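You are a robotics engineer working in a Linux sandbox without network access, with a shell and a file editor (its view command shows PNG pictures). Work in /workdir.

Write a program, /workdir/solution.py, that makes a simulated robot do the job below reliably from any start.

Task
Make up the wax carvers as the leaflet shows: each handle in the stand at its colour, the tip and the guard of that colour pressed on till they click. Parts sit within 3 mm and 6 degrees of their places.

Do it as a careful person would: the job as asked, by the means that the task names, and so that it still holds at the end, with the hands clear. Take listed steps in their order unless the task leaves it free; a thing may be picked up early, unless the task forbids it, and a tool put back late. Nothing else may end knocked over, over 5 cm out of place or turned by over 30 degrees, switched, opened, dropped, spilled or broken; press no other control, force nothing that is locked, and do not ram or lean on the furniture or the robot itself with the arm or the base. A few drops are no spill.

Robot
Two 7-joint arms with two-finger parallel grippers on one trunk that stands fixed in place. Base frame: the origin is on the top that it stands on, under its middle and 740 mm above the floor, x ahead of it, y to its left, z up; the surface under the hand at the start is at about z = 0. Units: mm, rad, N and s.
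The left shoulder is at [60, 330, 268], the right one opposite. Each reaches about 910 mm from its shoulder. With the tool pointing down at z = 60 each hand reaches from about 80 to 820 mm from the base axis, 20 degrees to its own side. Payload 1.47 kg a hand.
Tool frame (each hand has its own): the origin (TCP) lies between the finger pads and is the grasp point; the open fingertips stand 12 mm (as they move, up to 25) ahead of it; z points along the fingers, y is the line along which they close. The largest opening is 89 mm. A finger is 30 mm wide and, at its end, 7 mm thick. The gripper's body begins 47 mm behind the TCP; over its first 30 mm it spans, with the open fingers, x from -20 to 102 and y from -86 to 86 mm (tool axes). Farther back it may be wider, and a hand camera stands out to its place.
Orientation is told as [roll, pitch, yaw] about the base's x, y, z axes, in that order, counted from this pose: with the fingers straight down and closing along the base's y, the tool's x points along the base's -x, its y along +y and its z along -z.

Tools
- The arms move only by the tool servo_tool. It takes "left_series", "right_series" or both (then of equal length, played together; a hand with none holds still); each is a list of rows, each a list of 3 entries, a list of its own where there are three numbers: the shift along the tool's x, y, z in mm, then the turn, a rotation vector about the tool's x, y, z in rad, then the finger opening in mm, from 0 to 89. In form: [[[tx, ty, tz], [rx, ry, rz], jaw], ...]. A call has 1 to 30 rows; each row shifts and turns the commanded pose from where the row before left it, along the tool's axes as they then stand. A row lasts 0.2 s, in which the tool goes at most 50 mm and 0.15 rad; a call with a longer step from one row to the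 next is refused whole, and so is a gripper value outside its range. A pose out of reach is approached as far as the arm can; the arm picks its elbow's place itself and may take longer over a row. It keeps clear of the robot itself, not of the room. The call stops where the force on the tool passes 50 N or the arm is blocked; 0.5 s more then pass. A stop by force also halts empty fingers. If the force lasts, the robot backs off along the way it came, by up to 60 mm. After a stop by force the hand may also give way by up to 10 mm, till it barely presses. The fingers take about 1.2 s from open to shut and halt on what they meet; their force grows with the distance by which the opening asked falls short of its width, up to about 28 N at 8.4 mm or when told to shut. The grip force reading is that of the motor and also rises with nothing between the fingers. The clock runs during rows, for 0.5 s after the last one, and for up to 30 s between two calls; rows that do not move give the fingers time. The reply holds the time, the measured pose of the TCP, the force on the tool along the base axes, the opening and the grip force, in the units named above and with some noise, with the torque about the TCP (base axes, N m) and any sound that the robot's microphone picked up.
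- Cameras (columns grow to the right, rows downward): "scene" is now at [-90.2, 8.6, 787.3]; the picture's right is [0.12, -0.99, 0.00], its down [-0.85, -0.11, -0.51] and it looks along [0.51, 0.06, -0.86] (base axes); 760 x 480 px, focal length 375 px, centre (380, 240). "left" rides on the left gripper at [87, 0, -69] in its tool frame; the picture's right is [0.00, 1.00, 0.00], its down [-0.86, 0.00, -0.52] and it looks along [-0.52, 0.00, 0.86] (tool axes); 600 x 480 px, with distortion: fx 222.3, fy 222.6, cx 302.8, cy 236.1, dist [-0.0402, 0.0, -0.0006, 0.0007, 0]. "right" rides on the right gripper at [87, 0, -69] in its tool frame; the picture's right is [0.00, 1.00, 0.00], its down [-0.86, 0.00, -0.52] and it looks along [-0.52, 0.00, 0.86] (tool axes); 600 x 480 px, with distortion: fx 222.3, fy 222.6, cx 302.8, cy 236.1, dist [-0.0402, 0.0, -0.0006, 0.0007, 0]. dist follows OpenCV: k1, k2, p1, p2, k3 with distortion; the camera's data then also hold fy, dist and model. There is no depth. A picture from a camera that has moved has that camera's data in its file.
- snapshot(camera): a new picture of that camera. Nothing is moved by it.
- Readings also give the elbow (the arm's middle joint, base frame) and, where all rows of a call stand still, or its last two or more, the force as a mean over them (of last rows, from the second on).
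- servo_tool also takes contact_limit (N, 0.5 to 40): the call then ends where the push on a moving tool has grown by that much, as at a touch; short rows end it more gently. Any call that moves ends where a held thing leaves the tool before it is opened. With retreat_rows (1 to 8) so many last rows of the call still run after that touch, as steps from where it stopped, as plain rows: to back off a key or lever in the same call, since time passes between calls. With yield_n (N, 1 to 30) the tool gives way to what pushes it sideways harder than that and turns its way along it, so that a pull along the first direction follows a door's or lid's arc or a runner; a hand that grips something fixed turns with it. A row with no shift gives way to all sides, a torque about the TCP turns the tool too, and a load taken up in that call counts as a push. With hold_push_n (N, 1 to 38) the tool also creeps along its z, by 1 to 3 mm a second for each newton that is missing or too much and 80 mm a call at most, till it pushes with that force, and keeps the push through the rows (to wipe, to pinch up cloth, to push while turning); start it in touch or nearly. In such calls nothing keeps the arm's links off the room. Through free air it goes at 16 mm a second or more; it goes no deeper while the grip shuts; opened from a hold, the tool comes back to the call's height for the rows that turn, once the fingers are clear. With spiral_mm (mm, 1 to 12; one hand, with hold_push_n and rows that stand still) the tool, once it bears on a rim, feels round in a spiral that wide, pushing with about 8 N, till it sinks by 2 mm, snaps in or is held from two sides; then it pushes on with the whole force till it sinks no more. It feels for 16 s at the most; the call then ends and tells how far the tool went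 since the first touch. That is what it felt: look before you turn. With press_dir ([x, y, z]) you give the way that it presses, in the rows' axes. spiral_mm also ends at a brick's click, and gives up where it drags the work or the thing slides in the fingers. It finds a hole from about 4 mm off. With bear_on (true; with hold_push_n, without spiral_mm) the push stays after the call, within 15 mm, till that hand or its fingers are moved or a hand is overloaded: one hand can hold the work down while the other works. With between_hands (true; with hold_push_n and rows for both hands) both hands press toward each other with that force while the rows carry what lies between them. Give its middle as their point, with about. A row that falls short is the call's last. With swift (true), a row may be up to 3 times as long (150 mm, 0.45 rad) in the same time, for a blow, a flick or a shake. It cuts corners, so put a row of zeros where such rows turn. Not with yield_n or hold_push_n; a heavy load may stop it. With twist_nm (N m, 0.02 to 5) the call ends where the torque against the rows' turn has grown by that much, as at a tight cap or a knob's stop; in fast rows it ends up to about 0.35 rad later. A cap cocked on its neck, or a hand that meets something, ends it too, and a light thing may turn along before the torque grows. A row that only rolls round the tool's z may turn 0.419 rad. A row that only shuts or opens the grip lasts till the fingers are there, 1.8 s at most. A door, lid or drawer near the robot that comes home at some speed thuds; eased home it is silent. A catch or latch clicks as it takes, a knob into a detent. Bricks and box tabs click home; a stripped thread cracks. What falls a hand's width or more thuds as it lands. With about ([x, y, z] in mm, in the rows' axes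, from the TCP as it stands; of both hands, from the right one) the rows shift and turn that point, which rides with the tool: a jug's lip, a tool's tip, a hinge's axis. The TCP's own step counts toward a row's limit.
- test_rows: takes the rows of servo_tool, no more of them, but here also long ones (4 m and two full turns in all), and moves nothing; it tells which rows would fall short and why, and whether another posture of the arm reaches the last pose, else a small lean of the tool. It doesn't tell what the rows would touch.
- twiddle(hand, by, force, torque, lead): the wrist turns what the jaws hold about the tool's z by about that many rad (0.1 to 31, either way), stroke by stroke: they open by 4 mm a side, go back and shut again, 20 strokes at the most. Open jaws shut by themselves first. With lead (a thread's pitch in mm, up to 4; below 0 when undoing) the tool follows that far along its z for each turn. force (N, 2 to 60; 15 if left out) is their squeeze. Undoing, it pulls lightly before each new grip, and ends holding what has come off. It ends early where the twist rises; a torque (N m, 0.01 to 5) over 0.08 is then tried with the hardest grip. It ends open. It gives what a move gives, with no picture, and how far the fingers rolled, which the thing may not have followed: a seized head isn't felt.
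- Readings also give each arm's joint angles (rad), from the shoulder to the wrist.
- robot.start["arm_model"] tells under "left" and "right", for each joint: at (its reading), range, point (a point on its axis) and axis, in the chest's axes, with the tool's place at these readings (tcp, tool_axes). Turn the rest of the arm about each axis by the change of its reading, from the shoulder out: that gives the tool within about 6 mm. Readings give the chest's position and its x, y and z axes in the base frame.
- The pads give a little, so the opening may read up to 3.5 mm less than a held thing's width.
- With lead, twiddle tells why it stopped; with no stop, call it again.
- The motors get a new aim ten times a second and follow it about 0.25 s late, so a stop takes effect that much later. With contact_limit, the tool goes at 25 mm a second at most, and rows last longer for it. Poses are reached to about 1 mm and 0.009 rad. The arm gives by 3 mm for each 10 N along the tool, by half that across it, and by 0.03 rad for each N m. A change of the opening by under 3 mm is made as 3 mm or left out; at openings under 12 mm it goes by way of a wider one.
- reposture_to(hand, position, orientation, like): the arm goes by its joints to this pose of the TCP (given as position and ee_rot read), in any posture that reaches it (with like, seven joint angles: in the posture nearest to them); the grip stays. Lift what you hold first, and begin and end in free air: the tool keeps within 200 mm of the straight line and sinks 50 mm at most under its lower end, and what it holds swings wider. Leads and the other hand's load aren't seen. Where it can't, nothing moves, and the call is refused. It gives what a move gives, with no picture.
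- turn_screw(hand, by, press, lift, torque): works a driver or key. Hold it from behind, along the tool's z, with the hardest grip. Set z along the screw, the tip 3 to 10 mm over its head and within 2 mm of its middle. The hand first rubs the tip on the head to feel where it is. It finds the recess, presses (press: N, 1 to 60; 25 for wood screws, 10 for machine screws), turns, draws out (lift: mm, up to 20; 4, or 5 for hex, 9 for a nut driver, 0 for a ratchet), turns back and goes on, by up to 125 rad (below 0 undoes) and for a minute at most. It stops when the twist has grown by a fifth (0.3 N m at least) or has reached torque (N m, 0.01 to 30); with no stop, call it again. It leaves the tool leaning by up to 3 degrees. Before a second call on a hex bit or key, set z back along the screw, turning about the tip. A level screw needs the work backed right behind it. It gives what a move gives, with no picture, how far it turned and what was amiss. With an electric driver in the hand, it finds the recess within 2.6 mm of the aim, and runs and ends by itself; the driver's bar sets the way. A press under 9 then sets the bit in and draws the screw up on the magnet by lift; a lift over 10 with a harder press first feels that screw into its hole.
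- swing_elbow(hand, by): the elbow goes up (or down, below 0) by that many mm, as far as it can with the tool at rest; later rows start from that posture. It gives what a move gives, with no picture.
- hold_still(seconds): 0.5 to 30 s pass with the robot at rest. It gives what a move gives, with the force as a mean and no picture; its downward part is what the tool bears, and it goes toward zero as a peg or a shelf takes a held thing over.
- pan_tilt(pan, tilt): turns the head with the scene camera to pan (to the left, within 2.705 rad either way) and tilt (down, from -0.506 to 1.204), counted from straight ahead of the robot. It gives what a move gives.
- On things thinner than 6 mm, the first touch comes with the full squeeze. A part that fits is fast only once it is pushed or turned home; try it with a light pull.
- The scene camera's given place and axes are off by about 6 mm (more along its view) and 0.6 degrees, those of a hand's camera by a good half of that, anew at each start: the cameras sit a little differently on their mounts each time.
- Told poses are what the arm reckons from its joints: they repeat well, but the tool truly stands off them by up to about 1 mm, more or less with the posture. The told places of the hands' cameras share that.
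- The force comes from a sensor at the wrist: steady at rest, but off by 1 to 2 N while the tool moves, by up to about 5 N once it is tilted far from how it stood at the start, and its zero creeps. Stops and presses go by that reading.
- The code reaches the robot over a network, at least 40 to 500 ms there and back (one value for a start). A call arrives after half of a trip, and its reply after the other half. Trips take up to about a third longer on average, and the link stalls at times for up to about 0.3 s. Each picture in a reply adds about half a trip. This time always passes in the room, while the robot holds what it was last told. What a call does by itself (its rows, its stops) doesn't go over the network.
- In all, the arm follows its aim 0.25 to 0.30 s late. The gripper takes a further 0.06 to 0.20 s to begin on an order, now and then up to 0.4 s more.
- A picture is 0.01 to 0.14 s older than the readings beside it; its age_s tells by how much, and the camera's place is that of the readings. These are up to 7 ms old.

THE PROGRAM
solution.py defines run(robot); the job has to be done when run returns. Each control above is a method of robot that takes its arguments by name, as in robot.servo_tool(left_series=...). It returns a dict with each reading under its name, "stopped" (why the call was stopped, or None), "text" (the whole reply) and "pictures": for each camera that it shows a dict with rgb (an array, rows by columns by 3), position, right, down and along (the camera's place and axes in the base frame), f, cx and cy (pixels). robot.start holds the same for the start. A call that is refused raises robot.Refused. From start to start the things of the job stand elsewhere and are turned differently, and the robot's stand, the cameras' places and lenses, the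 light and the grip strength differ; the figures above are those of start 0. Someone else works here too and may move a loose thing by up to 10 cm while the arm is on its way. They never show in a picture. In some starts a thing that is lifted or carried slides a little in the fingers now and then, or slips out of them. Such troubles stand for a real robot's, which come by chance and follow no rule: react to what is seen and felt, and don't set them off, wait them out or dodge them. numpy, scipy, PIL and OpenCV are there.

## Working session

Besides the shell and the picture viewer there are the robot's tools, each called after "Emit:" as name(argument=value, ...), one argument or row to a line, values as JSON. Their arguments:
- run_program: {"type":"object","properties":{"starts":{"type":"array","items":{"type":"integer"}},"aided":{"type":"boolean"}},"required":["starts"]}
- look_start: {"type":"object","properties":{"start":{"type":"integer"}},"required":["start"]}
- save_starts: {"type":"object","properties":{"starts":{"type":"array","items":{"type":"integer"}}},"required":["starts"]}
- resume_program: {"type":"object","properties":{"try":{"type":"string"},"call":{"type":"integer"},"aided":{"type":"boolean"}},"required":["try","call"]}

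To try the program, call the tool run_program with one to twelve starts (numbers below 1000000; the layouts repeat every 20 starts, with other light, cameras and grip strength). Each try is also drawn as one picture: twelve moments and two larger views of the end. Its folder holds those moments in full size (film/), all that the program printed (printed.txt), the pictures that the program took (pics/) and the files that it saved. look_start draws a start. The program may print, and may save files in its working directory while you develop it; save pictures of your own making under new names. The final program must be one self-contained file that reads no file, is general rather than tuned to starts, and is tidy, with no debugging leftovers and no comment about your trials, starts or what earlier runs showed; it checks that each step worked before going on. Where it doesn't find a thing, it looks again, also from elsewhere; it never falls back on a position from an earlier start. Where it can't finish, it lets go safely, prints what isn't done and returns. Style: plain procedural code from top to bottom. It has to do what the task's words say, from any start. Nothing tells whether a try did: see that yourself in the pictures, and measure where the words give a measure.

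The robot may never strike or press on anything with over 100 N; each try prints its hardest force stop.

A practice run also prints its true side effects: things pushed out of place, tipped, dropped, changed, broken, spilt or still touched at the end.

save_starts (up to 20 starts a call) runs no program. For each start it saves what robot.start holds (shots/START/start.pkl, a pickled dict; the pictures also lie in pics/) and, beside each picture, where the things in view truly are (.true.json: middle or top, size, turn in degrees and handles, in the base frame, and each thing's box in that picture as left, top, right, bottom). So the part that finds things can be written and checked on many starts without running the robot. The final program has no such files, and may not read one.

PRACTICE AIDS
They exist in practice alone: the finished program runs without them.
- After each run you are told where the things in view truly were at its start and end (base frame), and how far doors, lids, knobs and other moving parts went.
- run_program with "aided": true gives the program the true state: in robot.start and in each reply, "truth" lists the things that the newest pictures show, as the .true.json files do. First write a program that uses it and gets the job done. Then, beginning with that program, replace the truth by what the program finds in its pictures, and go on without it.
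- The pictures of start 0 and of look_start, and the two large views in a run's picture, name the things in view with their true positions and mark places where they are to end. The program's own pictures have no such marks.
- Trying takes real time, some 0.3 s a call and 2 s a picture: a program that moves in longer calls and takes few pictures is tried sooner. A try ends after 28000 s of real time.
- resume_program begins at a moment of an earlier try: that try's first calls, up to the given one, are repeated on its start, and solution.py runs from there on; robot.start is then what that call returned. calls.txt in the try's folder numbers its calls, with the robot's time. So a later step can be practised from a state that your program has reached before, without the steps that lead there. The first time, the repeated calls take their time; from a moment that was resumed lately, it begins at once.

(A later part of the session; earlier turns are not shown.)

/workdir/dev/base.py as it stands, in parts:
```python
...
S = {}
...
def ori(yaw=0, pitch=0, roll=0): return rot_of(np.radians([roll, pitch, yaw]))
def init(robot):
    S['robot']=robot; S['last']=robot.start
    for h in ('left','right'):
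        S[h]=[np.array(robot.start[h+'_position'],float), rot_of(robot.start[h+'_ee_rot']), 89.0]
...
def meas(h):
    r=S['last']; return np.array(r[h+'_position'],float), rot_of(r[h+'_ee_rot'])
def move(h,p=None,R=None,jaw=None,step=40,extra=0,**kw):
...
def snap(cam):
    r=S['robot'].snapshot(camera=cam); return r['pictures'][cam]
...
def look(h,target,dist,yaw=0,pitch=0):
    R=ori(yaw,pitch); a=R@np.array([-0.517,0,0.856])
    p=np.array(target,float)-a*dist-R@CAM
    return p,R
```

View /workdir/pics/a.png

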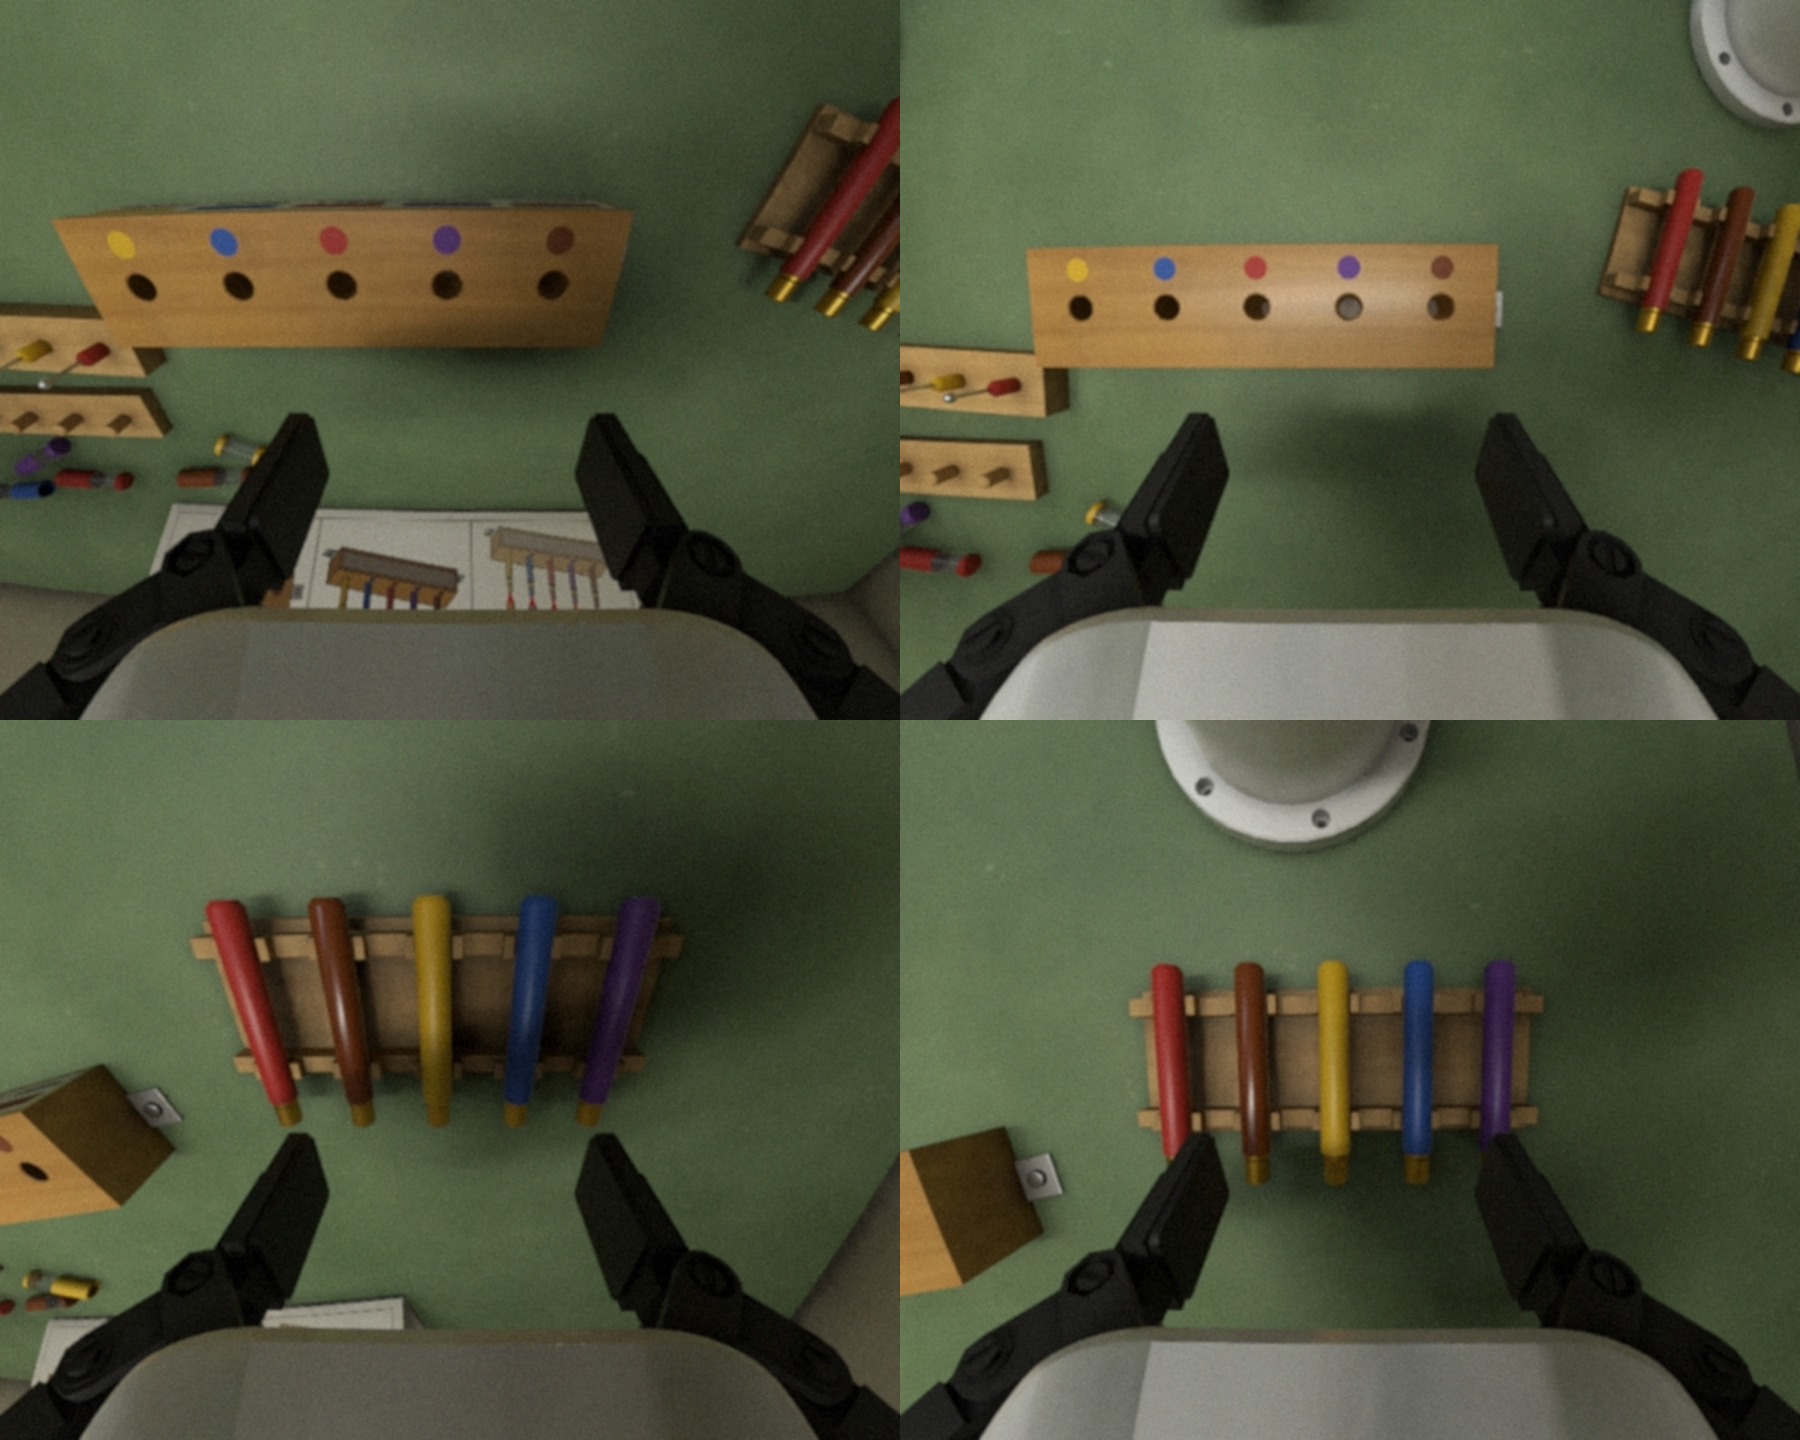

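View /workdir/pics/b.png

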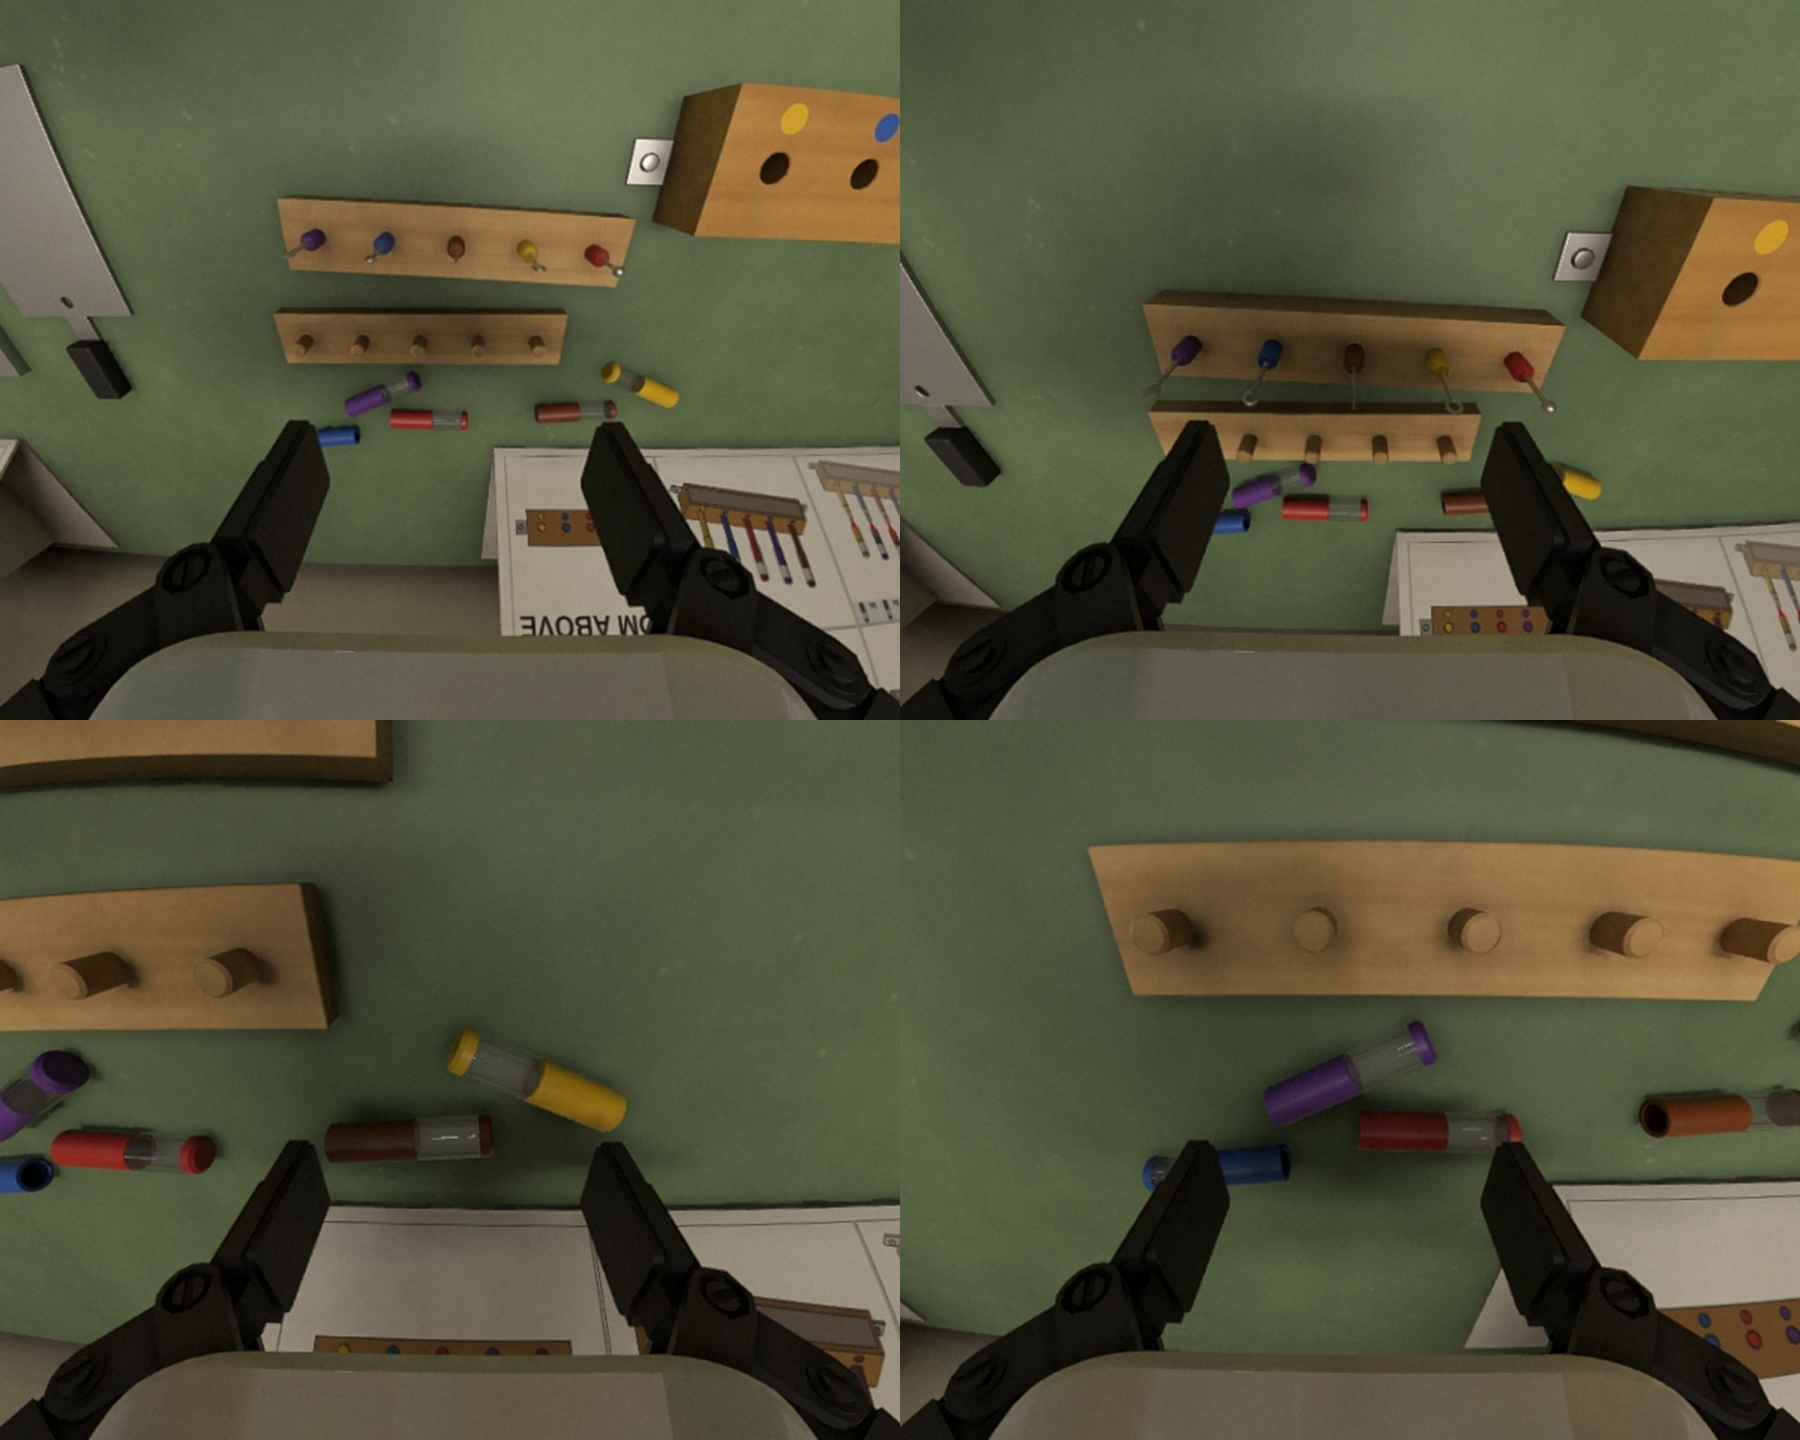

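```bash
cd /workdir; python3 - <<'EOF'
import json,glob
seen={}
for f in sorted(glob.glob('shots/*/pics/*.true.json')):
    for t in json.load(open(f))['things']:
        seen.setdefault(t['name'],[]).append((f.split('/')[1],t))
for k,v in seen.items(): print(k,len(v),v[0])
for s,t in seen.get('carver stand',[]): print(s,t)
EOF
cat > dev/geo.py <<'EOF'
import numpy as np, json, cv2
def loadpic(path):
    d=json.load(open(path+'.json'))
    for k in ('position','right','down','along','dist'):
        if k in d: d[k]=np.array(d[k],float)
    d['rgb']=cv2.imread(path+'.png')[:,:,::-1].copy()
    return d
def ray(p,uv):
    K=np.array([[p['f'],0,p['cx']],[0,p.get('fy',p['f']),p['cy']],[0,0,1]])
    n=cv2.undistortPoints(np.array(uv,float).reshape(-1,1,2),K,np.array(p.get('dist',np.zeros(5)))).reshape(-1,2)
    d=n[:,:1]*p['right']+n[:,1:]*p['down']+p['along']
    return d/np.linalg.norm(d,axis=1,keepdims=True)
def tri(ps,uvs):
    A=np.zeros((3,3));b=np.zeros(3)
    for p,uv in zip(ps,uvs):
        d=ray(p,uv)[0];M=np.eye(3)-np.outer(d,d);A+=M;b+=M@p['position']
    return np.linalg.solve(A,b)
def onz(p,uv,z):
    d=ray(p,uv);return p['position']+d*((z-p['position'][2])/d[:,2:])
EOF
python3 - <<'EOF'
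import sys; sys.path.insert(0,'/workdir/dev')
from geo import *
P='/workdir/runs/002_start0/pics/'
a,b,c=[loadpic(P+n) for n in('017_left','019_left','014_left')]
A=[(142,287),(238,285),(341,285),(446,285),(553,285)];B=[(1080,307),(1166,307),(1256,307),(1349,307),(1440,307)]
for x,y in zip(A,B): print(tri([a,b],[np.array(x)/1.5,(np.array(y)-[900,0])/1.5]))
A=[(54,219),(632,211),(601,347)];B=[(1028,249),(1499,245),(1494,366)]
for x,y in zip(A,B): print(tri([a,b],[np.array(x)/1.5,(np.array(y)-[900,0])/1.5]))
EOF
```

```text
needle carver handle 60 ('0', {'name': 'needle carver handle', 'centre': [220.0, 273.0, 23.0], 'size': [13.0, 13.0, 97.0], 'yaw': -104.0, 'tilt': 90, 'foot_top_z': [16.0, 29.0], 'box': [410, -43, 448, 13]})
spoon carver handle 60 ('0', {'name': 'spoon carver handle', 'centre': [245.0, 378.0, 23.0], 'size': [13.0, 13.0, 97.0], 'yaw': -104.0, 'tilt': 90, 'foot_top_z': [16.0, 29.0], 'box': [492, -36, 560, 53]})
ball carver handle 60 ('0', {'name': 'ball carver handle', 'centre': [211.0, 238.0, 23.0], 'size': [13.0, 13.0, 97.0], 'yaw': -104.0, 'tilt': 90, 'foot_top_z': [16.0, 29.0], 'box': [378, -45, 407, 1]})
hook carver handle 60 ('0', {'name': 'hook carver handle', 'centre': [237.0, 344.0, 23.0], 'size': [13.0, 13.0, 97.0], 'yaw': -104.0, 'tilt': 90, 'foot_top_z': [16.0, 29.0], 'box': [468, -39, 525, 40]})
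loop carver handle 60 ('0', {'name': 'loop carver handle', 'centre': [228.0, 308.0, 23.0], 'size': [13.0, 13.0, 97.0], 'yaw': -104.0, 'tilt': 90, 'foot_top_z': [16.0, 29.0], 'box': [440, -41, 486, 26]})
needle tip 57 ('0', {'name': 'needle tip', 'centre': [288.0, -245.0, 36.0], 'size': [10.0, 10.0, 54.0], 'yaw': -93.0, 'tilt': 0, 'foot_top_z': [9.0, 63.0]})
tip guard 300 ('0', {'name': 'tip guard', 'centre': [423.0, -148.0, 8.0], 'size': [16.0, 16.0, 63.0], 'yaw': 97.0, 'tilt': 90, 'foot_top_z': [0.0, 16.0], 'box': [73, 156, 122, 171]})
spoon tip 54 ('0', {'name': 'spoon tip', 'centre': [284.0, -325.0, 36.0], 'size': [10.0, 10.0, 54.0], 'yaw': -93.0, 'tilt': 0, 'foot_top_z': [9.0, 63.0]})
ball tip 54 ('0', {'name': 'ball tip', 'centre': [292.0, -165.0, 34.0], 'size': [10.0, 10.0, 50.0], 'yaw': -93.0, 'tilt': 0, 'foot_top_z': [9.0, 59.0], 'box': [-6, 39, 39, 64]})
hook tip 57 ('0', {'name': 'hook tip', 'centre': [286.0, -285.0, 36.0], 'size': [10.0, 10.0, 54.0], 'yaw': -93.0, 'tilt': 0, 'foot_top_z': [9.0, 63.0]})
loop tip 54 ('0', {'name': 'loop tip', 'centre': [290.0, -205.0, 36.0], 'size': [10.0, 10.0, 54.0], 'yaw': -93.0, 'tilt': 0, 'foot_top_z': [9.0, 63.0], 'box': [-20, 45, 10, 64]})
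carver set leaflet 39 ('0', {'name': 'carver set leaflet', 'centre': [567.0, -2.0, 133.0], 'size': [420.0, 193.0, 265.0], 'yaw': -91.0, 'tilt': 0, 'foot_top_z': [0.0, 265.0], 'box': [-32, 191, 367, 461]})
guard board 21 ('1', {'name': 'guard board', 'centre': [317.0, -276.0, 14.0], 'size': [200.0, 40.0, 28.0], 'yaw': -117.0, 'tilt': 0, 'foot_top_z': [0.0, 28.0], 'box': [-13, 86, 120, 176]})
handle rest 12 ('10', {'name': 'handle rest', 'centre': [381.0, 356.0, 11.0], 'size': [190.0, 70.0, 22.0], 'yaw': -65.0, 'tilt': 0, 'foot_top_z': [0.0, 23.0], 'box': [301, 32, 466, 164]})
mould frame 3 ('19', {'name': 'mould frame', 'centre': [270.0, -735.0, 5.0], 'size': [150.0, 94.0, 10.0], 'yaw': -90.0, 'tilt': 0, 'foot_top_z': [0.0, 10.0]})
[243.48646781 -96.89793181  45.06275046]
[243.85362097 -50.30983341  43.29617394]
[244.23024008  -1.69277191  43.49710399]
[244.43931253  46.89747005  43.46431025]
[244.49227734  95.35847396  43.14318875]
[ 211.95507697 -126.13175772   43.5490585 ]
[212.43954884 125.23226495  41.87323353]
[275.50641494 123.77550485  46.14172082]
```

```bash
cd /workdir; cat >> dev/base.py <<'EOF'
def truth(name,cam='scene'):
    r=S['robot'].snapshot(camera=cam)
    return [t for t in r['truth'] if name in t['name']]
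def frame(x,z):
    x=np.array(x,float);z=np.array(z,float);z/=np.linalg.norm(z);x-=z*(x@z);x/=np.linalg.norm(x)
    return np.column_stack([x,np.cross(z,x),z])
def grip(h,jaw):
    r=S['robot'].servo_tool(**{h+'_series':[[[0,0,0],[0,0,0],float(jaw)]]}); S['last']=r; S[h][2]=jaw
    print(h,'grip',jaw,'w',r[h+'_width'],'gf',r[h+'_grip_force'],'F',r['left_ft_force'],r['right_ft_force'],r['stopped'],r['clock'])
    return r
def sync(h):
    S[h][0],S[h][1]=meas(h)
def brief(r):
    print('   |', ' | '.join(l for l in r['text'].split('\n') if not any(k in l for k in('joint','elbow','chest','head pan'))))
EOF
cat dev/base.py > solution.py; cat >> solution.py <<'EOF'
def run(robot):
    init(robot)
    c=np.array([228,308,23.]);u=np.array([np.cos(np.radians(-14)),np.sin(np.radians(-14)),0])
    g=c-5*u
    move('right',[330,-250,260],jaw=32)
    move('left',[g[0],g[1],150],ori(-14),jaw=32)
    move('left',[g[0],g[1],60]); snap('left')
    move('left',[g[0],g[1],38],step=10,contact_limit=6); snap('left')
    brief(grip('left',0)); snap('left')
    move('left',[g[0],g[1],150]); snap('left')
    s=np.sqrt(.5)
    H=np.array([290,0,230.])
    U=np.array([0,-s,s]); zg=np.array([0,-s,-s])
    Rg=frame(-U,zg)
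    move('left',H-15*zg+[0,100,0],Rg)
    brief(move('left',H-15*zg,Rg)); print(S['last']['left_joint angles'])
    Rt=frame([-1,0,0],-U)
    move('right',H+U*130,Rt); snap('right'); snap('left'); print(truth('loop carver'))
    brief(move('right',H+U*90,Rt)); snap('right')
    brief(move('right',H+U*46,Rt,step=10)); snap('right'); snap('left'); print(S['last']['right_joint angles'])
    brief(grip('right',0)); snap('right')
    brief(grip('left',32))
    move('left',H-15*zg-60*zg)
    move('left',[300,260,230],ori(-30))
    snap('right'); print(truth('loop carver'))
    hole=np.array([243.5,-97.5,44])
    move('right',hole+[0,0,94.5+40],ori(0)); snap('right')
    move('right',hole+[0,0,94.5+6],ori(0)); snap('right'); print(truth('loop carver'))
    move('left',*look('left',hole+[0,0,10],190,-70,-15)); snap('left')
    brief(move('right',hole+[0,0,94.5-42],step=5,contact_limit=5)); snap('right'); snap('left'); print(truth('loop carver'))
EOF
```

```text
(no output)
```

Emit:
run_program(
  starts=[0],
  aided=true,
)

```text
start 0: the program ran to its end; ended at 36 s after 39 calls; force stops 1, the hardest at 50 N; side effects: cv handle ball is still touched; cv handle ball does not stay where it was left; pressed on wallx+ with the arm or base; picture: runs/003_start0/film.png
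truly, at the start (base frame, mm): needle carver handle middle [220.0, 273.0, 23.0], turned -104.0 degrees; spoon carver handle middle [245.0, 378.0, 23.0], turned -104.0 degrees; ball carver handle middle [211.0, 238.0, 23.0], turned -104.0 degrees; hook carver handle middle [237.0, 344.0, 23.0], turned -104.0 degrees; loop carver handle middle [228.0, 308.0, 23.0], turned -104.0 degrees; needle tip middle [288.0, -245.0, 36.0], turned -93.0 degrees; tip guard middle [423.0, -148.0, 8.0], turned 97.0 degrees; spoon tip middle [284.0, -325.0, 36.0], turned -93.0 degrees; tip guard middle [406.0, -303.0, 8.0], turned 120.0 degrees; ball tip middle [292.0, -165.0, 34.0], turned -93.0 degrees; tip guard middle [432.0, -267.0, 8.0], turned 91.0 degrees; hook tip middle [286.0, -285.0, 36.0], turned -93.0 degrees; tip guard middle [454.0, -361.0, 8.0], turned -80.0 degrees; loop tip middle [290.0, -205.0, 36.0], turned -93.0 degrees; tip guard middle [396.0, -102.0, 8.0], turned -112.0 degrees; carver set leaflet middle [567.0, -2.0, 133.0], turned -91.0 degrees
truly, at the end (base frame, mm): needle carver handle middle [233.0, 272.0, 23.0], turned -104.0 degrees; spoon carver handle middle [245.0, 380.0, 22.0], turned -104.0 degrees; ball carver handle middle [229.0, 238.0, 34.0], turned -129.0 degrees; hook carver handle middle [237.0, 345.0, 22.0], turned -104.0 degrees; loop carver handle middle [228.0, 310.0, 22.0], turned -104.0 degrees; needle tip middle [288.0, -245.0, 36.0], turned -93.0 degrees; tip guard middle [423.0, -148.0, 8.0], turned 97.0 degrees; spoon tip middle [284.0, -325.0, 36.0], turned -93.0 degrees; tip guard middle [406.0, -303.0, 8.0], turned 120.0 degrees; ball tip middle [292.0, -165.0, 34.0], turned -93.0 degrees; tip guard middle [432.0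, -267.0, 8.0], turned 91.0 degrees; hook tip middle [286.0, -285.0, 36.0], turned -93.0 degrees; tip guard middle [454.0, -361.0, 8.0], turned -80.0 degrees; loop tip middle [290.0, -205.0, 36.0], turned -93.0 degrees; tip guard middle [396.0, -102.0, 8.0], turned -112.0 degrees; handle rest middle [223.0, 311.0, 11.0], turned -104.0 degrees
th: 0.0 | right_grip_force: 22.5 | hardest press of base, trunk or arm so far: 104 N | stops so far: 5
left grip 32 w 31.9 gf 0.0 F [0.0, -0.1, -0.2] [0.3, -0.1, -0.4] None 23.8
   | clock: 23.8 | left_position: [312.7, 281.9, 63.4] | left_ee_rot: [-0.005, -0.01, -0.242] | left_ft_force: [0.0, -0.1, -0.2] | left_mean force: [0.08, 0.09, -0.2] | left_ft_torque: [0.02, 0.0, 0.0] | left_width: 31.9 | left_grip_force: 0.0 | right_position: [289.9, -32.5, 262.6] | right_ee_rot: [0.784, -0.003, -0.001] | right_ft_force: [0.3, -0.1, -0.4] | right_mean force: [0.23, 0.01, -0.32] | right_ft_torque: [0.05, 0.03, 0.02] | right_width: 0.0 | right_grip_force: 22.6 | hardest press of base, trunk or arm so far: 104 N | stops so far: 5
left to [290.  53. 283.] err [  21.6  228.9 -159.7] [37.3 29.5 71.9] F [0.2, -0.3, -0.5] w 31.9 stop None t 25.0 []
left to [300. 260. 230.] err [-141.3   69.2  -14. ] [32.1 25.4 64.1] F [0.1, 0.5, -0.3] w 31.9 stop None t 27.4 []
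[{'name': 'loop carver handle', 'centre': [228.0, 308.0, 23.0], 'size': [13.0, 13.0, 97.0], 'yaw': -104.0, 'tilt': 90, 'foot_top_z': [16.0, 29.0]}]
right to [243.5 -97.5 178.5] err [ 1.3 -0.3  0.5] [ 0.1 -0.  -0.1] F [-0.1, 0.0, -0.5] w 0.0 stop None t 29.7 []
right to [243.5 -97.5 144.5] err [0.6 0.  0.2] [ 0.1 -0.  -0.2] F [0.2, 0.0, -0.5] w 0.0 stop None t 30.7 []
[{'name': 'loop carver handle', 'centre': [228.0, 308.0, 23.0], 'size': [13.0, 13.0, 97.0], 'yaw': -104.0, 'tilt': 90, 'foot_top_z': [16.0, 29.0]}]
left to [231.5 -64.5 141.5] err [  34.7  288.6 -106. ] [37.8 27.4 76.8] F [0.4, -0.2, 2.8] w 31.9 stop stopped in row 8 (left hand): the force on the tool passed its limit at 50 N (the readings are from after the stop); the commanded pose is now the measured one t 33.0 []
right to [243.5 -97.5  96.5] err [0.2 0.1 0.7] [ 0.1 -0.  -0.2] F [0.0, -0.1, -0.1] w 0.0 stop None t 35.7 []
   | clock: 35.7 | left_position: [266.0, 224.3, 35.4] | left_ee_rot: [0.316, 0.422, 0.216] | left_ft_force: [0.6, 0.0, 2.8] | left_ft_torque: [-0.09, 0.02, 0.04] | left_width: 31.9 | left_grip_force: 0.0 | right_position: [243.7, -97.4, 97.2] | right_ee_rot: [0.002, 0.0, -0.003] | right_ft_force: [0.0, -0.1, -0.1] | right_ft_torque: [0.0, 0.01, -0.01] | right_width: 0.0 | right_grip_force: 22.9 | hardest press of base, trunk or arm so far: 104 N | stops so far: 6, the hardest at 50 N
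[{'name': 'loop carver handle', 'centre': [228.0, 310.0, 22.0], 'size': [13.0, 13.0, 97.0], 'yaw': -104.0, 'tilt': 90, 'foot_top_z': [15.0, 30.0]}]
```

```bash
cd /workdir; cut -c1-420 runs/003_start0/printed.txt | head -24
```

```text
right to [ 330. -250.  260.] err [0.3 0.  0. ] [ 0.2 -0.3 -0.1] F [0.5, -0.1, -0.2] w 31.6 stop None t 1.2 []
left to [223.1 309.2 150. ] err [ 17.7 -13.9   7.6] [-0.5 -0.2  1.2] F [0.0, 0.0, 0.1] w 32.5 stop stopped in row 8 (left hand): the arm was blocked; the commanded pose is now the measured one t 3.6 []
left to [223.1 309.2  60. ] err [ 18.4 -11.3  92.7] [-0.2  0.1  1.5] F [-0.1, -0.1, -0.5] w 32.5 stop stopped in row 2 (left hand): the arm was blocked (forearm on something outside); the commanded pose is now the measured one t 5.3 []
left to [223.1 309.2  38. ] err [17.7 -7.7 94.2] [0.4 0.4 2.3] F [0.2, 0.3, -0.1] w 32.5 stop stopped in row 3 (left hand): the arm was blocked (forearm on something outside); the commanded pose is now the measured one t 8.2 []
left grip 0 w 0.0 gf 23.0 F [0.3, 0.4, -0.1] [0.6, 0.0, -0.1] None 9.7
   | clock: 9.7 | left_position: [240.8, 301.5, 132.1] | left_ee_rot: [0.003, 0.009, -0.204] | left_ft_force: [0.3, 0.4, -0.1] | left_mean force: [0.25, 0.28, -0.12] | left_ft_torque: [-0.05, 0.04, 0.0] | left_width: 0.0 | left_grip_force: 23.0 | right_position: [330.2, -249.9, 259.9] | right_ee_rot: [0.004, -0.001, -0.002] | right_ft_force: [0.6, 0.0, -0.1] | right_mean force: [0.57, -0.03, -0.06] | right_ft_torque:
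left to [223.1 309.2 150. ] err [ 16.4  -5.  -19.5] [0.9 0.6 2.6] F [0.0, 0.2, 0.0] w 0.0 stop stopped in row 1 (left hand): the arm was blocked (forearm on something outside); the commanded pose is now the measured one t 12.1 []
left to [290.  110.6 240.6] err [ -46.8  188.3 -106.8] [37.6 29.6 72. ] F [-0.4, 0.4, -0.1] w 0.0 stop stopped in row 2 (left hand): the arm was blocked (forearm on something outside); the commanded pose is now the measured one t 14.6 []
left to [290.   10.6 240.6] err [  23.1  271.2 -177. ] [37.6 29.7 72. ] F [0.2, -0.1, 0.1] w 0.0 stop None t 15.8 []
   | clock: 15.8 | left_position: [313.1, 281.8, 63.6] | left_ee_rot: [-0.003, -0.007, -0.242] | left_ft_force: [0.2, -0.1, 0.1] | left_ft_torque: [0.02, 0.01, 0.0] | left_width: 0.0 | left_grip_force: 23.2 | right_position: [330.2, -250.0, 259.9] | right_ee_rot: [0.004, -0.001, -0.002] | right_ft_force: [0.4, -0.3, -0.3] | right_ft_torque: [0.04, 0.06, 0.0] | right_width: 31.6 | right_grip_force: 0.0 | hardest press
[0.798, -0.511, -0.763, 2.958, -0.586, 0.648, -2.796]
right to [290.  -91.9 321.9] err [-0.3 -0.2  0.9] [-0.1  0.  -0.1] F [0.2, 0.1, 0.1] w 31.6 stop None t 17.8 []
[{'name': 'loop carver handle', 'centre': [228.0, 308.0, 23.0], 'size': [13.0, 13.0, 97.0], 'yaw': -104.0, 'tilt': 90, 'foot_top_z': [16.0, 29.0]}]
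right to [290.  -63.6 293.6] err [ 0.2  0.1 -0.2] [-0.1 -0.1 -0. ] F [0.3, 0.3, -0.4] w 31.6 stop None t 18.9 []
   | clock: 18.9 | left_position: [312.7, 281.7, 63.5] | left_ee_rot: [-0.005, -0.01, -0.242] | left_ft_force: [0.1, 0.2, -0.2] | left_ft_torque: [-0.02, 0.02, 0.0] | left_width: 0.0 | left_grip_force: 22.5 | right_position: [290.2, -63.5, 293.4] | right_ee_rot: [0.784, -0.002, 0.0] | right_ft_force: [0.3, 0.3, -0.4] | right_ft_torque: [0.02, 0.04, 0.02] | right_width: 31.6 | right_grip_force: 0.1 | hardest press of 
right to [290.  -32.5 262.5] err [-0.1  0.2 -0. ] [-0.1 -0.2 -0.1] F [0.5, 0.1, -0.3] w 31.6 stop None t 20.7 []
   | clock: 20.7 | left_position: [312.7, 281.9, 63.5] | left_ee_rot: [-0.005, -0.01, -0.242] | left_ft_force: [0.2, 0.0, 0.0] | left_ft_torque: [0.01, 0.02, 0.0] | left_width: 0.0 | left_grip_force: 22.6 | right_position: [289.9, -32.3, 262.5] | right_ee_rot: [0.784, -0.003, -0.001] | right_ft_force: [0.5, 0.1, -0.3] | right_ft_torque: [0.03, 0.06, 0.04] | right_width: 31.6 | right_grip_force: 0.1 | hardest press of
[1.48, -0.956, -0.813, 2.815, -0.176, 0.497, -2.283]
right grip 0 w 0.0 gf 22.5 F [0.2, 0.0, -0.3] [0.3, 0.0, -0.4] None 22.3
   | clock: 22.3 | left_position: [312.7, 281.9, 63.4] | left_ee_rot: [-0.005, -0.01, -0.242] | left_ft_force: [0.2, 0.0, -0.3] | left_mean force: [0.08, 0.08, -0.2] | left_ft_torque: [0.0, 0.03, -0.01] | left_width: 0.0 | left_grip_force: 22.1 | right_position: [289.9, -32.5, 262.6] | right_ee_rot: [0.784, -0.003, -0.001] | right_ft_force: [0.3, 0.0, -0.4] | right_mean force: [0.23, 0.01, -0.32] | right_ft_torque: [
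left grip 32 w 31.9 gf 0.0 F [0.0, -0.1, -0.2] [0.3, -0.1, -0.4] None 23.8
   | clock: 23.8 | left_position: [312.7, 281.9, 63.4] | left_ee_rot: [-0.005, -0.01, -0.242] | left_ft_force: [0.0, -0.1, -0.2] | left_mean force: [0.08, 0.09, -0.2] | left_ft_torque: [0.02, 0.0, 0.0] | left_width: 31.9 | left_grip_force: 0.0 | right_position: [289.9, -32.5, 262.6] | right_ee_rot: [0.784, -0.003, -0.001] | right_ft_force: [0.3, -0.1, -0.4] | right_mean force: [0.23, 0.01, -0.32] | right_ft_torque: [
left to [290.  53. 283.] err [  21.6  228.9 -159.7] [37.3 29.5 71.9] F [0.2, -0.3, -0.5] w 31.9 stop None t 25.0 []
left to [300. 260. 230.] err [-141.3   69.2  -14. ] [32.1 25.4 64.1] F [0.1, 0.5, -0.3] w 31.9 stop None t 27.4 []
```

View /workdir/runs/003_start0/film.png

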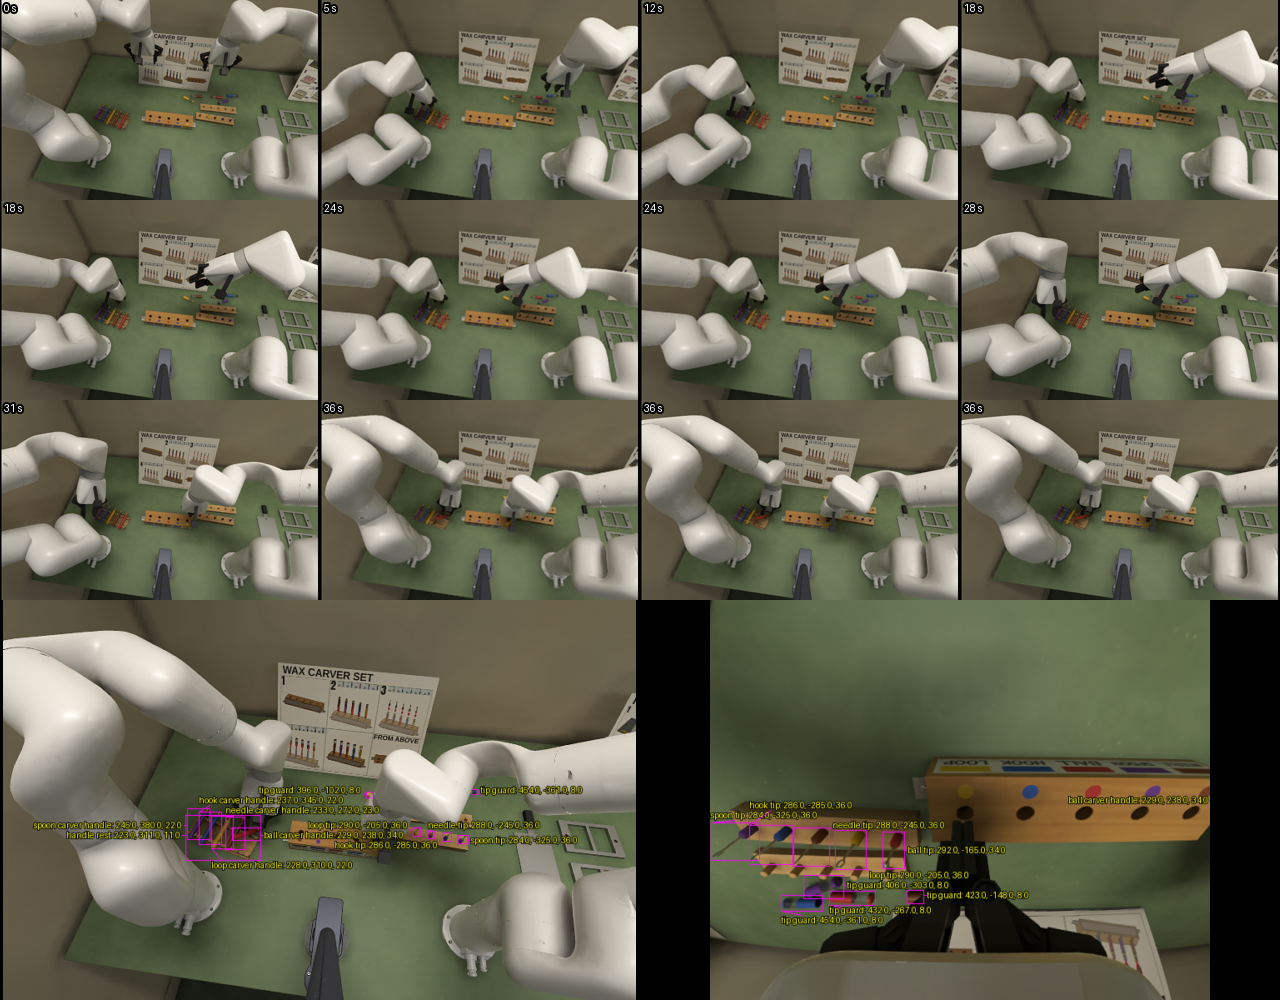

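```bash
cd /workdir; cat > dev/kin.py <<'EOF'
import numpy as np
from scipy.spatial.transform import Rotation as Rot
class Arm:
    def __init__(s,start,h):
        m=start['arm_model'][h]; C=np.array(start['chest axes']).T; c=np.array(start['chest position'])
        C=np.eye(3); c=np.array([0,0,c[2]])
        s.at=np.array(m['at']); s.rng=np.array(m['range']); s.pt=np.array(m['point'])@C.T+c; s.ax=np.array(m['axis'])@C.T
        s.ax/=np.linalg.norm(s.ax,axis=1,keepdims=True)
        s.tcp=C@np.array(m['tcp'])+c; s.R=Rot.from_matrix(C@np.array(m['tool_axes']).T).as_matrix()
    def fk(s,q):
        R=np.eye(3);t=np.zeros(3);P=[];A=[]
        for i in range(7):
            p=R@s.pt[i]+t;a=R@s.ax[i];P.append(p);A.append(a)
            Q=Rot.from_rotvec(a*(q[i]-s.at[i])).as_matrix()
            R=Q@R;t=Q@(t-p)+p
        return R@s.tcp+t,R@s.R,np.array(P),np.array(A)
    def jac(s,q):
        p,R,P,A=s.fk(q); return np.vstack([np.cross(A,p-P).T,A.T])
EOF
python3 - <<'EOF'
import sys,pickle; sys.path.insert(0,'/workdir/dev')
from kin import *; from geo import *
np.set_printoptions(precision=3,suppress=True)
d=pickle.load(open('shots/0/start.pkl','rb'))
for h in ('left','right'):
    a=Arm(d,h); p,R,P,A=a.fk(np.zeros(7)); print(h,p,R,P,A,sep='\n')
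for s in range(20):
    d=pickle.load(open(f'shots/{s}/start.pkl','rb'))
    p=d['pictures']['scene']; im=cv2.GaussianBlur(p['rgb'].astype(np.float32),(0,0),1.2)
    m=((im[...,1]>1.17*im[...,0])&(im[...,1]>1.25*im[...,2])&(im[...,1]>35)).astype(np.uint8)
    m=cv2.morphologyEx(m,cv2.MORPH_OPEN,np.ones((3,3)))
    v,u=np.nonzero(m); W=onz(p,np.c_[u,v],0)
    print(s,[round(W[(abs(W[:,0]-x)<25),1].max()) if (abs(W[:,0]-x)<25).any() else None for x in(-100,0,100,200,300,400,500,600)],'xmax',[round(W[(abs(W[:,1]-y)<25),0].max()) if (abs(W[:,1]-y)<25).any() else None for y in(500,-300,-500)],
      np.round(d['left_position']),np.round(d['right_position']),d['left_elbow'],d['right_elbow'],d['chest position'])
EOF
```

```text
left
[ -40.995  330.04  1150.337]
[[-1.  0. -0.]
 [-0. -1.  0.]
 [-0.  0.  1.]]
[[  60.     330.     268.   ]
 [  60.     330.     268.   ]
 [  59.984  329.944  560.998]
 [ 112.52   330.056  561.069]
 [  35.061  330.     903.587]
 [  35.061  330.     903.587]
 [ -40.969  330.019 1000.537]]
[[ 0.  0. -1.]
 [-0.  1.  0.]
 [ 0. -0. -1.]
 [-0.  1. -0.]
 [ 0. -0. -1.]
 [-0.  1. -0.]
 [ 0. -0. -1.]]
right
[ -40.999 -330.    1150.424]
[[-1.  0.  0.]
 [-0. -1. -0.]
 [ 0. -0.  1.]]
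[[  60.    -330.     268.   ]
 [  60.    -330.     268.   ]
 [  59.997 -329.961  561.035]
 [ 112.526 -329.967  561.023]
 [  35.017 -329.975  903.597]
 [  35.017 -329.975  903.597]
 [ -40.946 -329.991 1000.623]]
[[ 0.  0.  1.]
 [-0.  1.  0.]
 [ 0.  0.  1.]
 [-0.  1.  0.]
 [ 0. -0.  1.]
 [-0.  1.  0.]
 [ 0. -0.  1.]]Traceback (most recent call last):
  File "<stdin>", line 12, in <module>
  File "/workdir/dev/geo.py", line 19, in onz
    d=ray(p,uv);return p['position']+d*((z-p['position'][2])/d[:,2:])
  File "/workdir/dev/geo.py", line 10, in ray
    n=cv2.undistortPoints(np.array(uv,float).reshape(-1,1,2),K,np.array(p.get('dist',np.zeros(5)))).reshape(-1,2)
      ~~~~~~~~~~~~~~~~~~~^^^^^^^^^^^^^^^^^^^^^^^^^^^^^^^^^^^^^^^^^^^^^^^^^^^^^^^^^^^^^^^^^^^^^^^^^^
cv2.error: OpenCV(4.12.0) /io/opencv/modules/calib3d/src/undistort.dispatch.cpp:347: error: (-215:Assertion failed) CV_IS_MAT(_src) && CV_IS_MAT(_dst) && (_src->rows == 1 || _src->cols == 1) && (_dst->rows == 1 || _dst->cols == 1) && _src->cols + _src->rows - 1 == _dst->rows + _dst->cols - 1 && (CV_MAT_TYPE(_src->type) == CV_32FC2 || CV_MAT_TYPE(_src->type) == CV_64FC2) && (CV_MAT_TYPE(_dst->type) == CV_32FC2 || CV_MAT_TYPE(_dst->type) == CV_64FC2) in function 'cvUndistortPointsInternal'
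```

```bash
cd /workdir; sed -i 's/np.array(uv,float).reshape(-1,1,2)/np.ascontiguousarray(uv,float).reshape(-1,1,2)/' dev/geo.py; python3 - <<'EOF'
import sys,pickle; sys.path.insert(0,'/workdir/dev')
from kin import *; from geo import *
np.set_printoptions(precision=3,suppress=True)
tiles=[]
for s in range(20):
    d=pickle.load(open(f'shots/{s}/start.pkl','rb'))
    p=d['pictures']['scene']; im=cv2.GaussianBlur(p['rgb'].astype(np.float32),(0,0),1.2)
    m=((im[...,1]>1.12*im[...,0])&(im[...,1]>1.25*im[...,2])&(im[...,1]>35)).astype(np.uint8)
    m=cv2.morphologyEx(m,cv2.MORPH_OPEN,np.ones((3,3)))
    v,u=np.nonzero(m); W=onz(p,np.c_[u,v],0)
    print(s,[round(W[(abs(W[:,0]-x)<25),1].max()) if (abs(W[:,0]-x)<25).any() else None for x in(-100,0,100,200,300,400,500,600)],'xmax',[round(W[(abs(W[:,1]-y)<25),0].max()) if (abs(W[:,1]-y)<25).any() else None for y in(500,-300,-500)],
      np.round(d['left_position']),np.round(d['right_position']),d['left_elbow'],d['right_elbow'],d['chest position'])
    X,Y=np.meshgrid(np.arange(850,-300,-4.),np.arange(1000,-800,-4.),indexing='ij')
    D=np.stack([X,Y,0*X],-1)-p['position']
    z=D@p['along']; mu=(D@p['right']/z*p['f']+p['cx']).astype(np.float32); mv=(D@p['down']/z*p['f']+p['cy']).astype(np.float32)
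    t=cv2.remap(p['rgb'],mu,mv,cv2.INTER_LINEAR); cv2.putText(t,str(s),(5,25),0,0.8,(255,255,0),2)
    for y in (600,700): cv2.line(t,((1000-y)//4,0),((1000-y)//4,300),(255,0,0),1)
    tiles.append(t)
cv2.imwrite('pics/a.png',np.vstack([np.hstack(tiles[i:i+4]) for i in range(0,20,4)])[:,:,::-1])
EOF
```

```text
0 [555, 425, None, None, None, 205, 574, None] xmax [-60, None, None] [440. 145. 253.] [ 424. -185.  255.] [66.1, 340.1, 564.8] [84.9, -441.0, 543.0] [-0.1, 0.0, 268.0]
1 [None, 353, 304, 632, 634, 633, 633, 632] xmax [732, 723, 721] [364. 144. 327.] [ 439. -266.  266.] [36.0, 417.0, 552.1] [86.1, -505.0, 508.1] [0.0, 0.1, 267.9]
2 [69, 400, 301, 621, 630, 631, 631, 632] xmax [736, 740, 741] [455. 292. 267.] [ 377. -106.  314.] [46.2, 407.9, 555.1] [39.1, -365.9, 563.1] [-0.0, 0.0, 267.9]
3 [None, 533, 290, 418, 536, 535, 542, 542] xmax [749, 622, 726] [386.  63. 287.] [ 423. -321.  254.] [56.9, 333.3, 565.9] [39.0, -507.0, 506.9] [-0.0, -0.0, 268.0]
4 [277, 462, 301, 468, 597, 598, 598, 597] xmax [747, 702, 731] [363. 147. 343.] [ 404. -226.  270.] [36.1, 417.8, 551.1] [64.1, -485.0, 522.1] [-0.1, -0.1, 268.1]
5 [632, 422, 304, 630, 630, 630, 630, 630] xmax [629, 630, 632] [353. 169. 322.] [ 429. -172.  292.] [11.0, 422.9, 546.9] [87.0, -427.8, 548.2] [-0.1, -0.0, 268.0]
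6 [578, 579, 579, 406, 578, 577, 577, -461] xmax [568, 573, 576] [489.  89. 309.] [ 385. -256.  321.] [117.9, 300.0, 557.8] [44.0, -505.0, 508.0] [-0.1, -0.1, 267.9]
7 [None, 413, None, None, None, None, 615, None] xmax [-44, None, None] [329. 212. 355.] [383. -83. 342.] [7.9, 479.1, 520.9] [51.0, -349.9, 564.7] [0.1, -0.0, 268.0]
8 [739, 739, 738, 615, 325, 732, 732, 735] xmax [511, 618, 614] [481. 361. 289.] [528. -84. 355.] [102.0, 543.1, 470.8] [168.0, -305.9, 543.9] [0.0, 0.3, 268.0]
9 [574, 429, 296, 469, 571, 571, 570, 570] xmax [636, 636, 636] [382.  88. 314.] [ 424. -347.  298.] [49.0, 356.0, 563.8] [22.1, -488.9, 517.0] [-0.1, 0.1, 267.9]
10 [None, 409, 294, 621, 628, 630, 631, 630] xmax [733, 695, 735] [466. 262. 256.] [ 363. -146.  313.] [95.0, 473.1, 527.0] [37.0, -422.0, 550.0] [-0.0, -0.0, 267.9]
11 [32, 373, 316, 626, 627, 629, 634, 632] xmax [720, 697, 739] [370. 128. 333.] [ 368. -130.  351.] [43.0, 401.9, 556.1] [40.9, -401.0, 555.7] [-0.1, -0.0, 268.0]
12 [None, 626, -792, None, 533, 373, 629, 473] xmax [555, 622, 681] [426. 180. 303.] [ 374. -117.  310.] [40.9, 363.1, 563.2] [36.9, -378.8, 560.9] [-0.1, -0.1, 267.9]
13 [305, 417, None, 466, 584, 615, 629, 629] xmax [709, 663, 696] [420. 193. 260.] [ 360. -156.  315.] [34.9, 367.2, 562.1] [31.0, -429.1, 547.1] [-0.0, 0.1, 268.1]
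14 [None, 641, None, 423, 568, 601, 637, 630] xmax [718, 612, 680] [418. 198. 260.] [ 366. -140.  329.] [32.0, 369.8, 562.1] [39.0, -413.0, 553.0] [0.0, 0.0, 268.1]
15 [None, 607, 273, 598, 600, 600, 602, 600] xmax [707, 712, 721] [410. 214. 266.] [ 367. -135.  348.] [18.9, 380.1, 558.9] [39.0, -404.0, 556.1] [0.1, -0.1, 268.0]
16 [508, 508, 327, 499, 511, 511, 514, 515] xmax [616, 605, 634] [449. 111. 270.] [ 375. -271.  352.] [80.0, 320.1, 564.8] [39.0, -512.9, 502.0] [-0.1, -0.2, 267.8]
17 [258, 434, 304, 634, 635, 636, 636, 639] xmax [727, 743, 747] [398. 236. 322.] [ 423. -187.  306.] [-0.1, 392.0, 552.9] [85.1, -446.9, 540.1] [-0.1, 0.1, 268.0]
18 [640, 430, 315, 640, 638, 640, 638, 639] xmax [631, 627, 627] [375. 272. 341.] [ 378. -102.  326.] [-28.1, 404.9, 542.0] [42.1, -366.0, 562.9] [0.0, 0.0, 268.2]
19 [215, 517, 281, 418, 499, 516, 520, 516] xmax [720, 710, 726] [390.  37. 295.] [ 171. -714.  280.] [67.2, 316.0, 565.0] [48.9, -307.1, 565.1] [-0.1, 0.1, 267.8]
```

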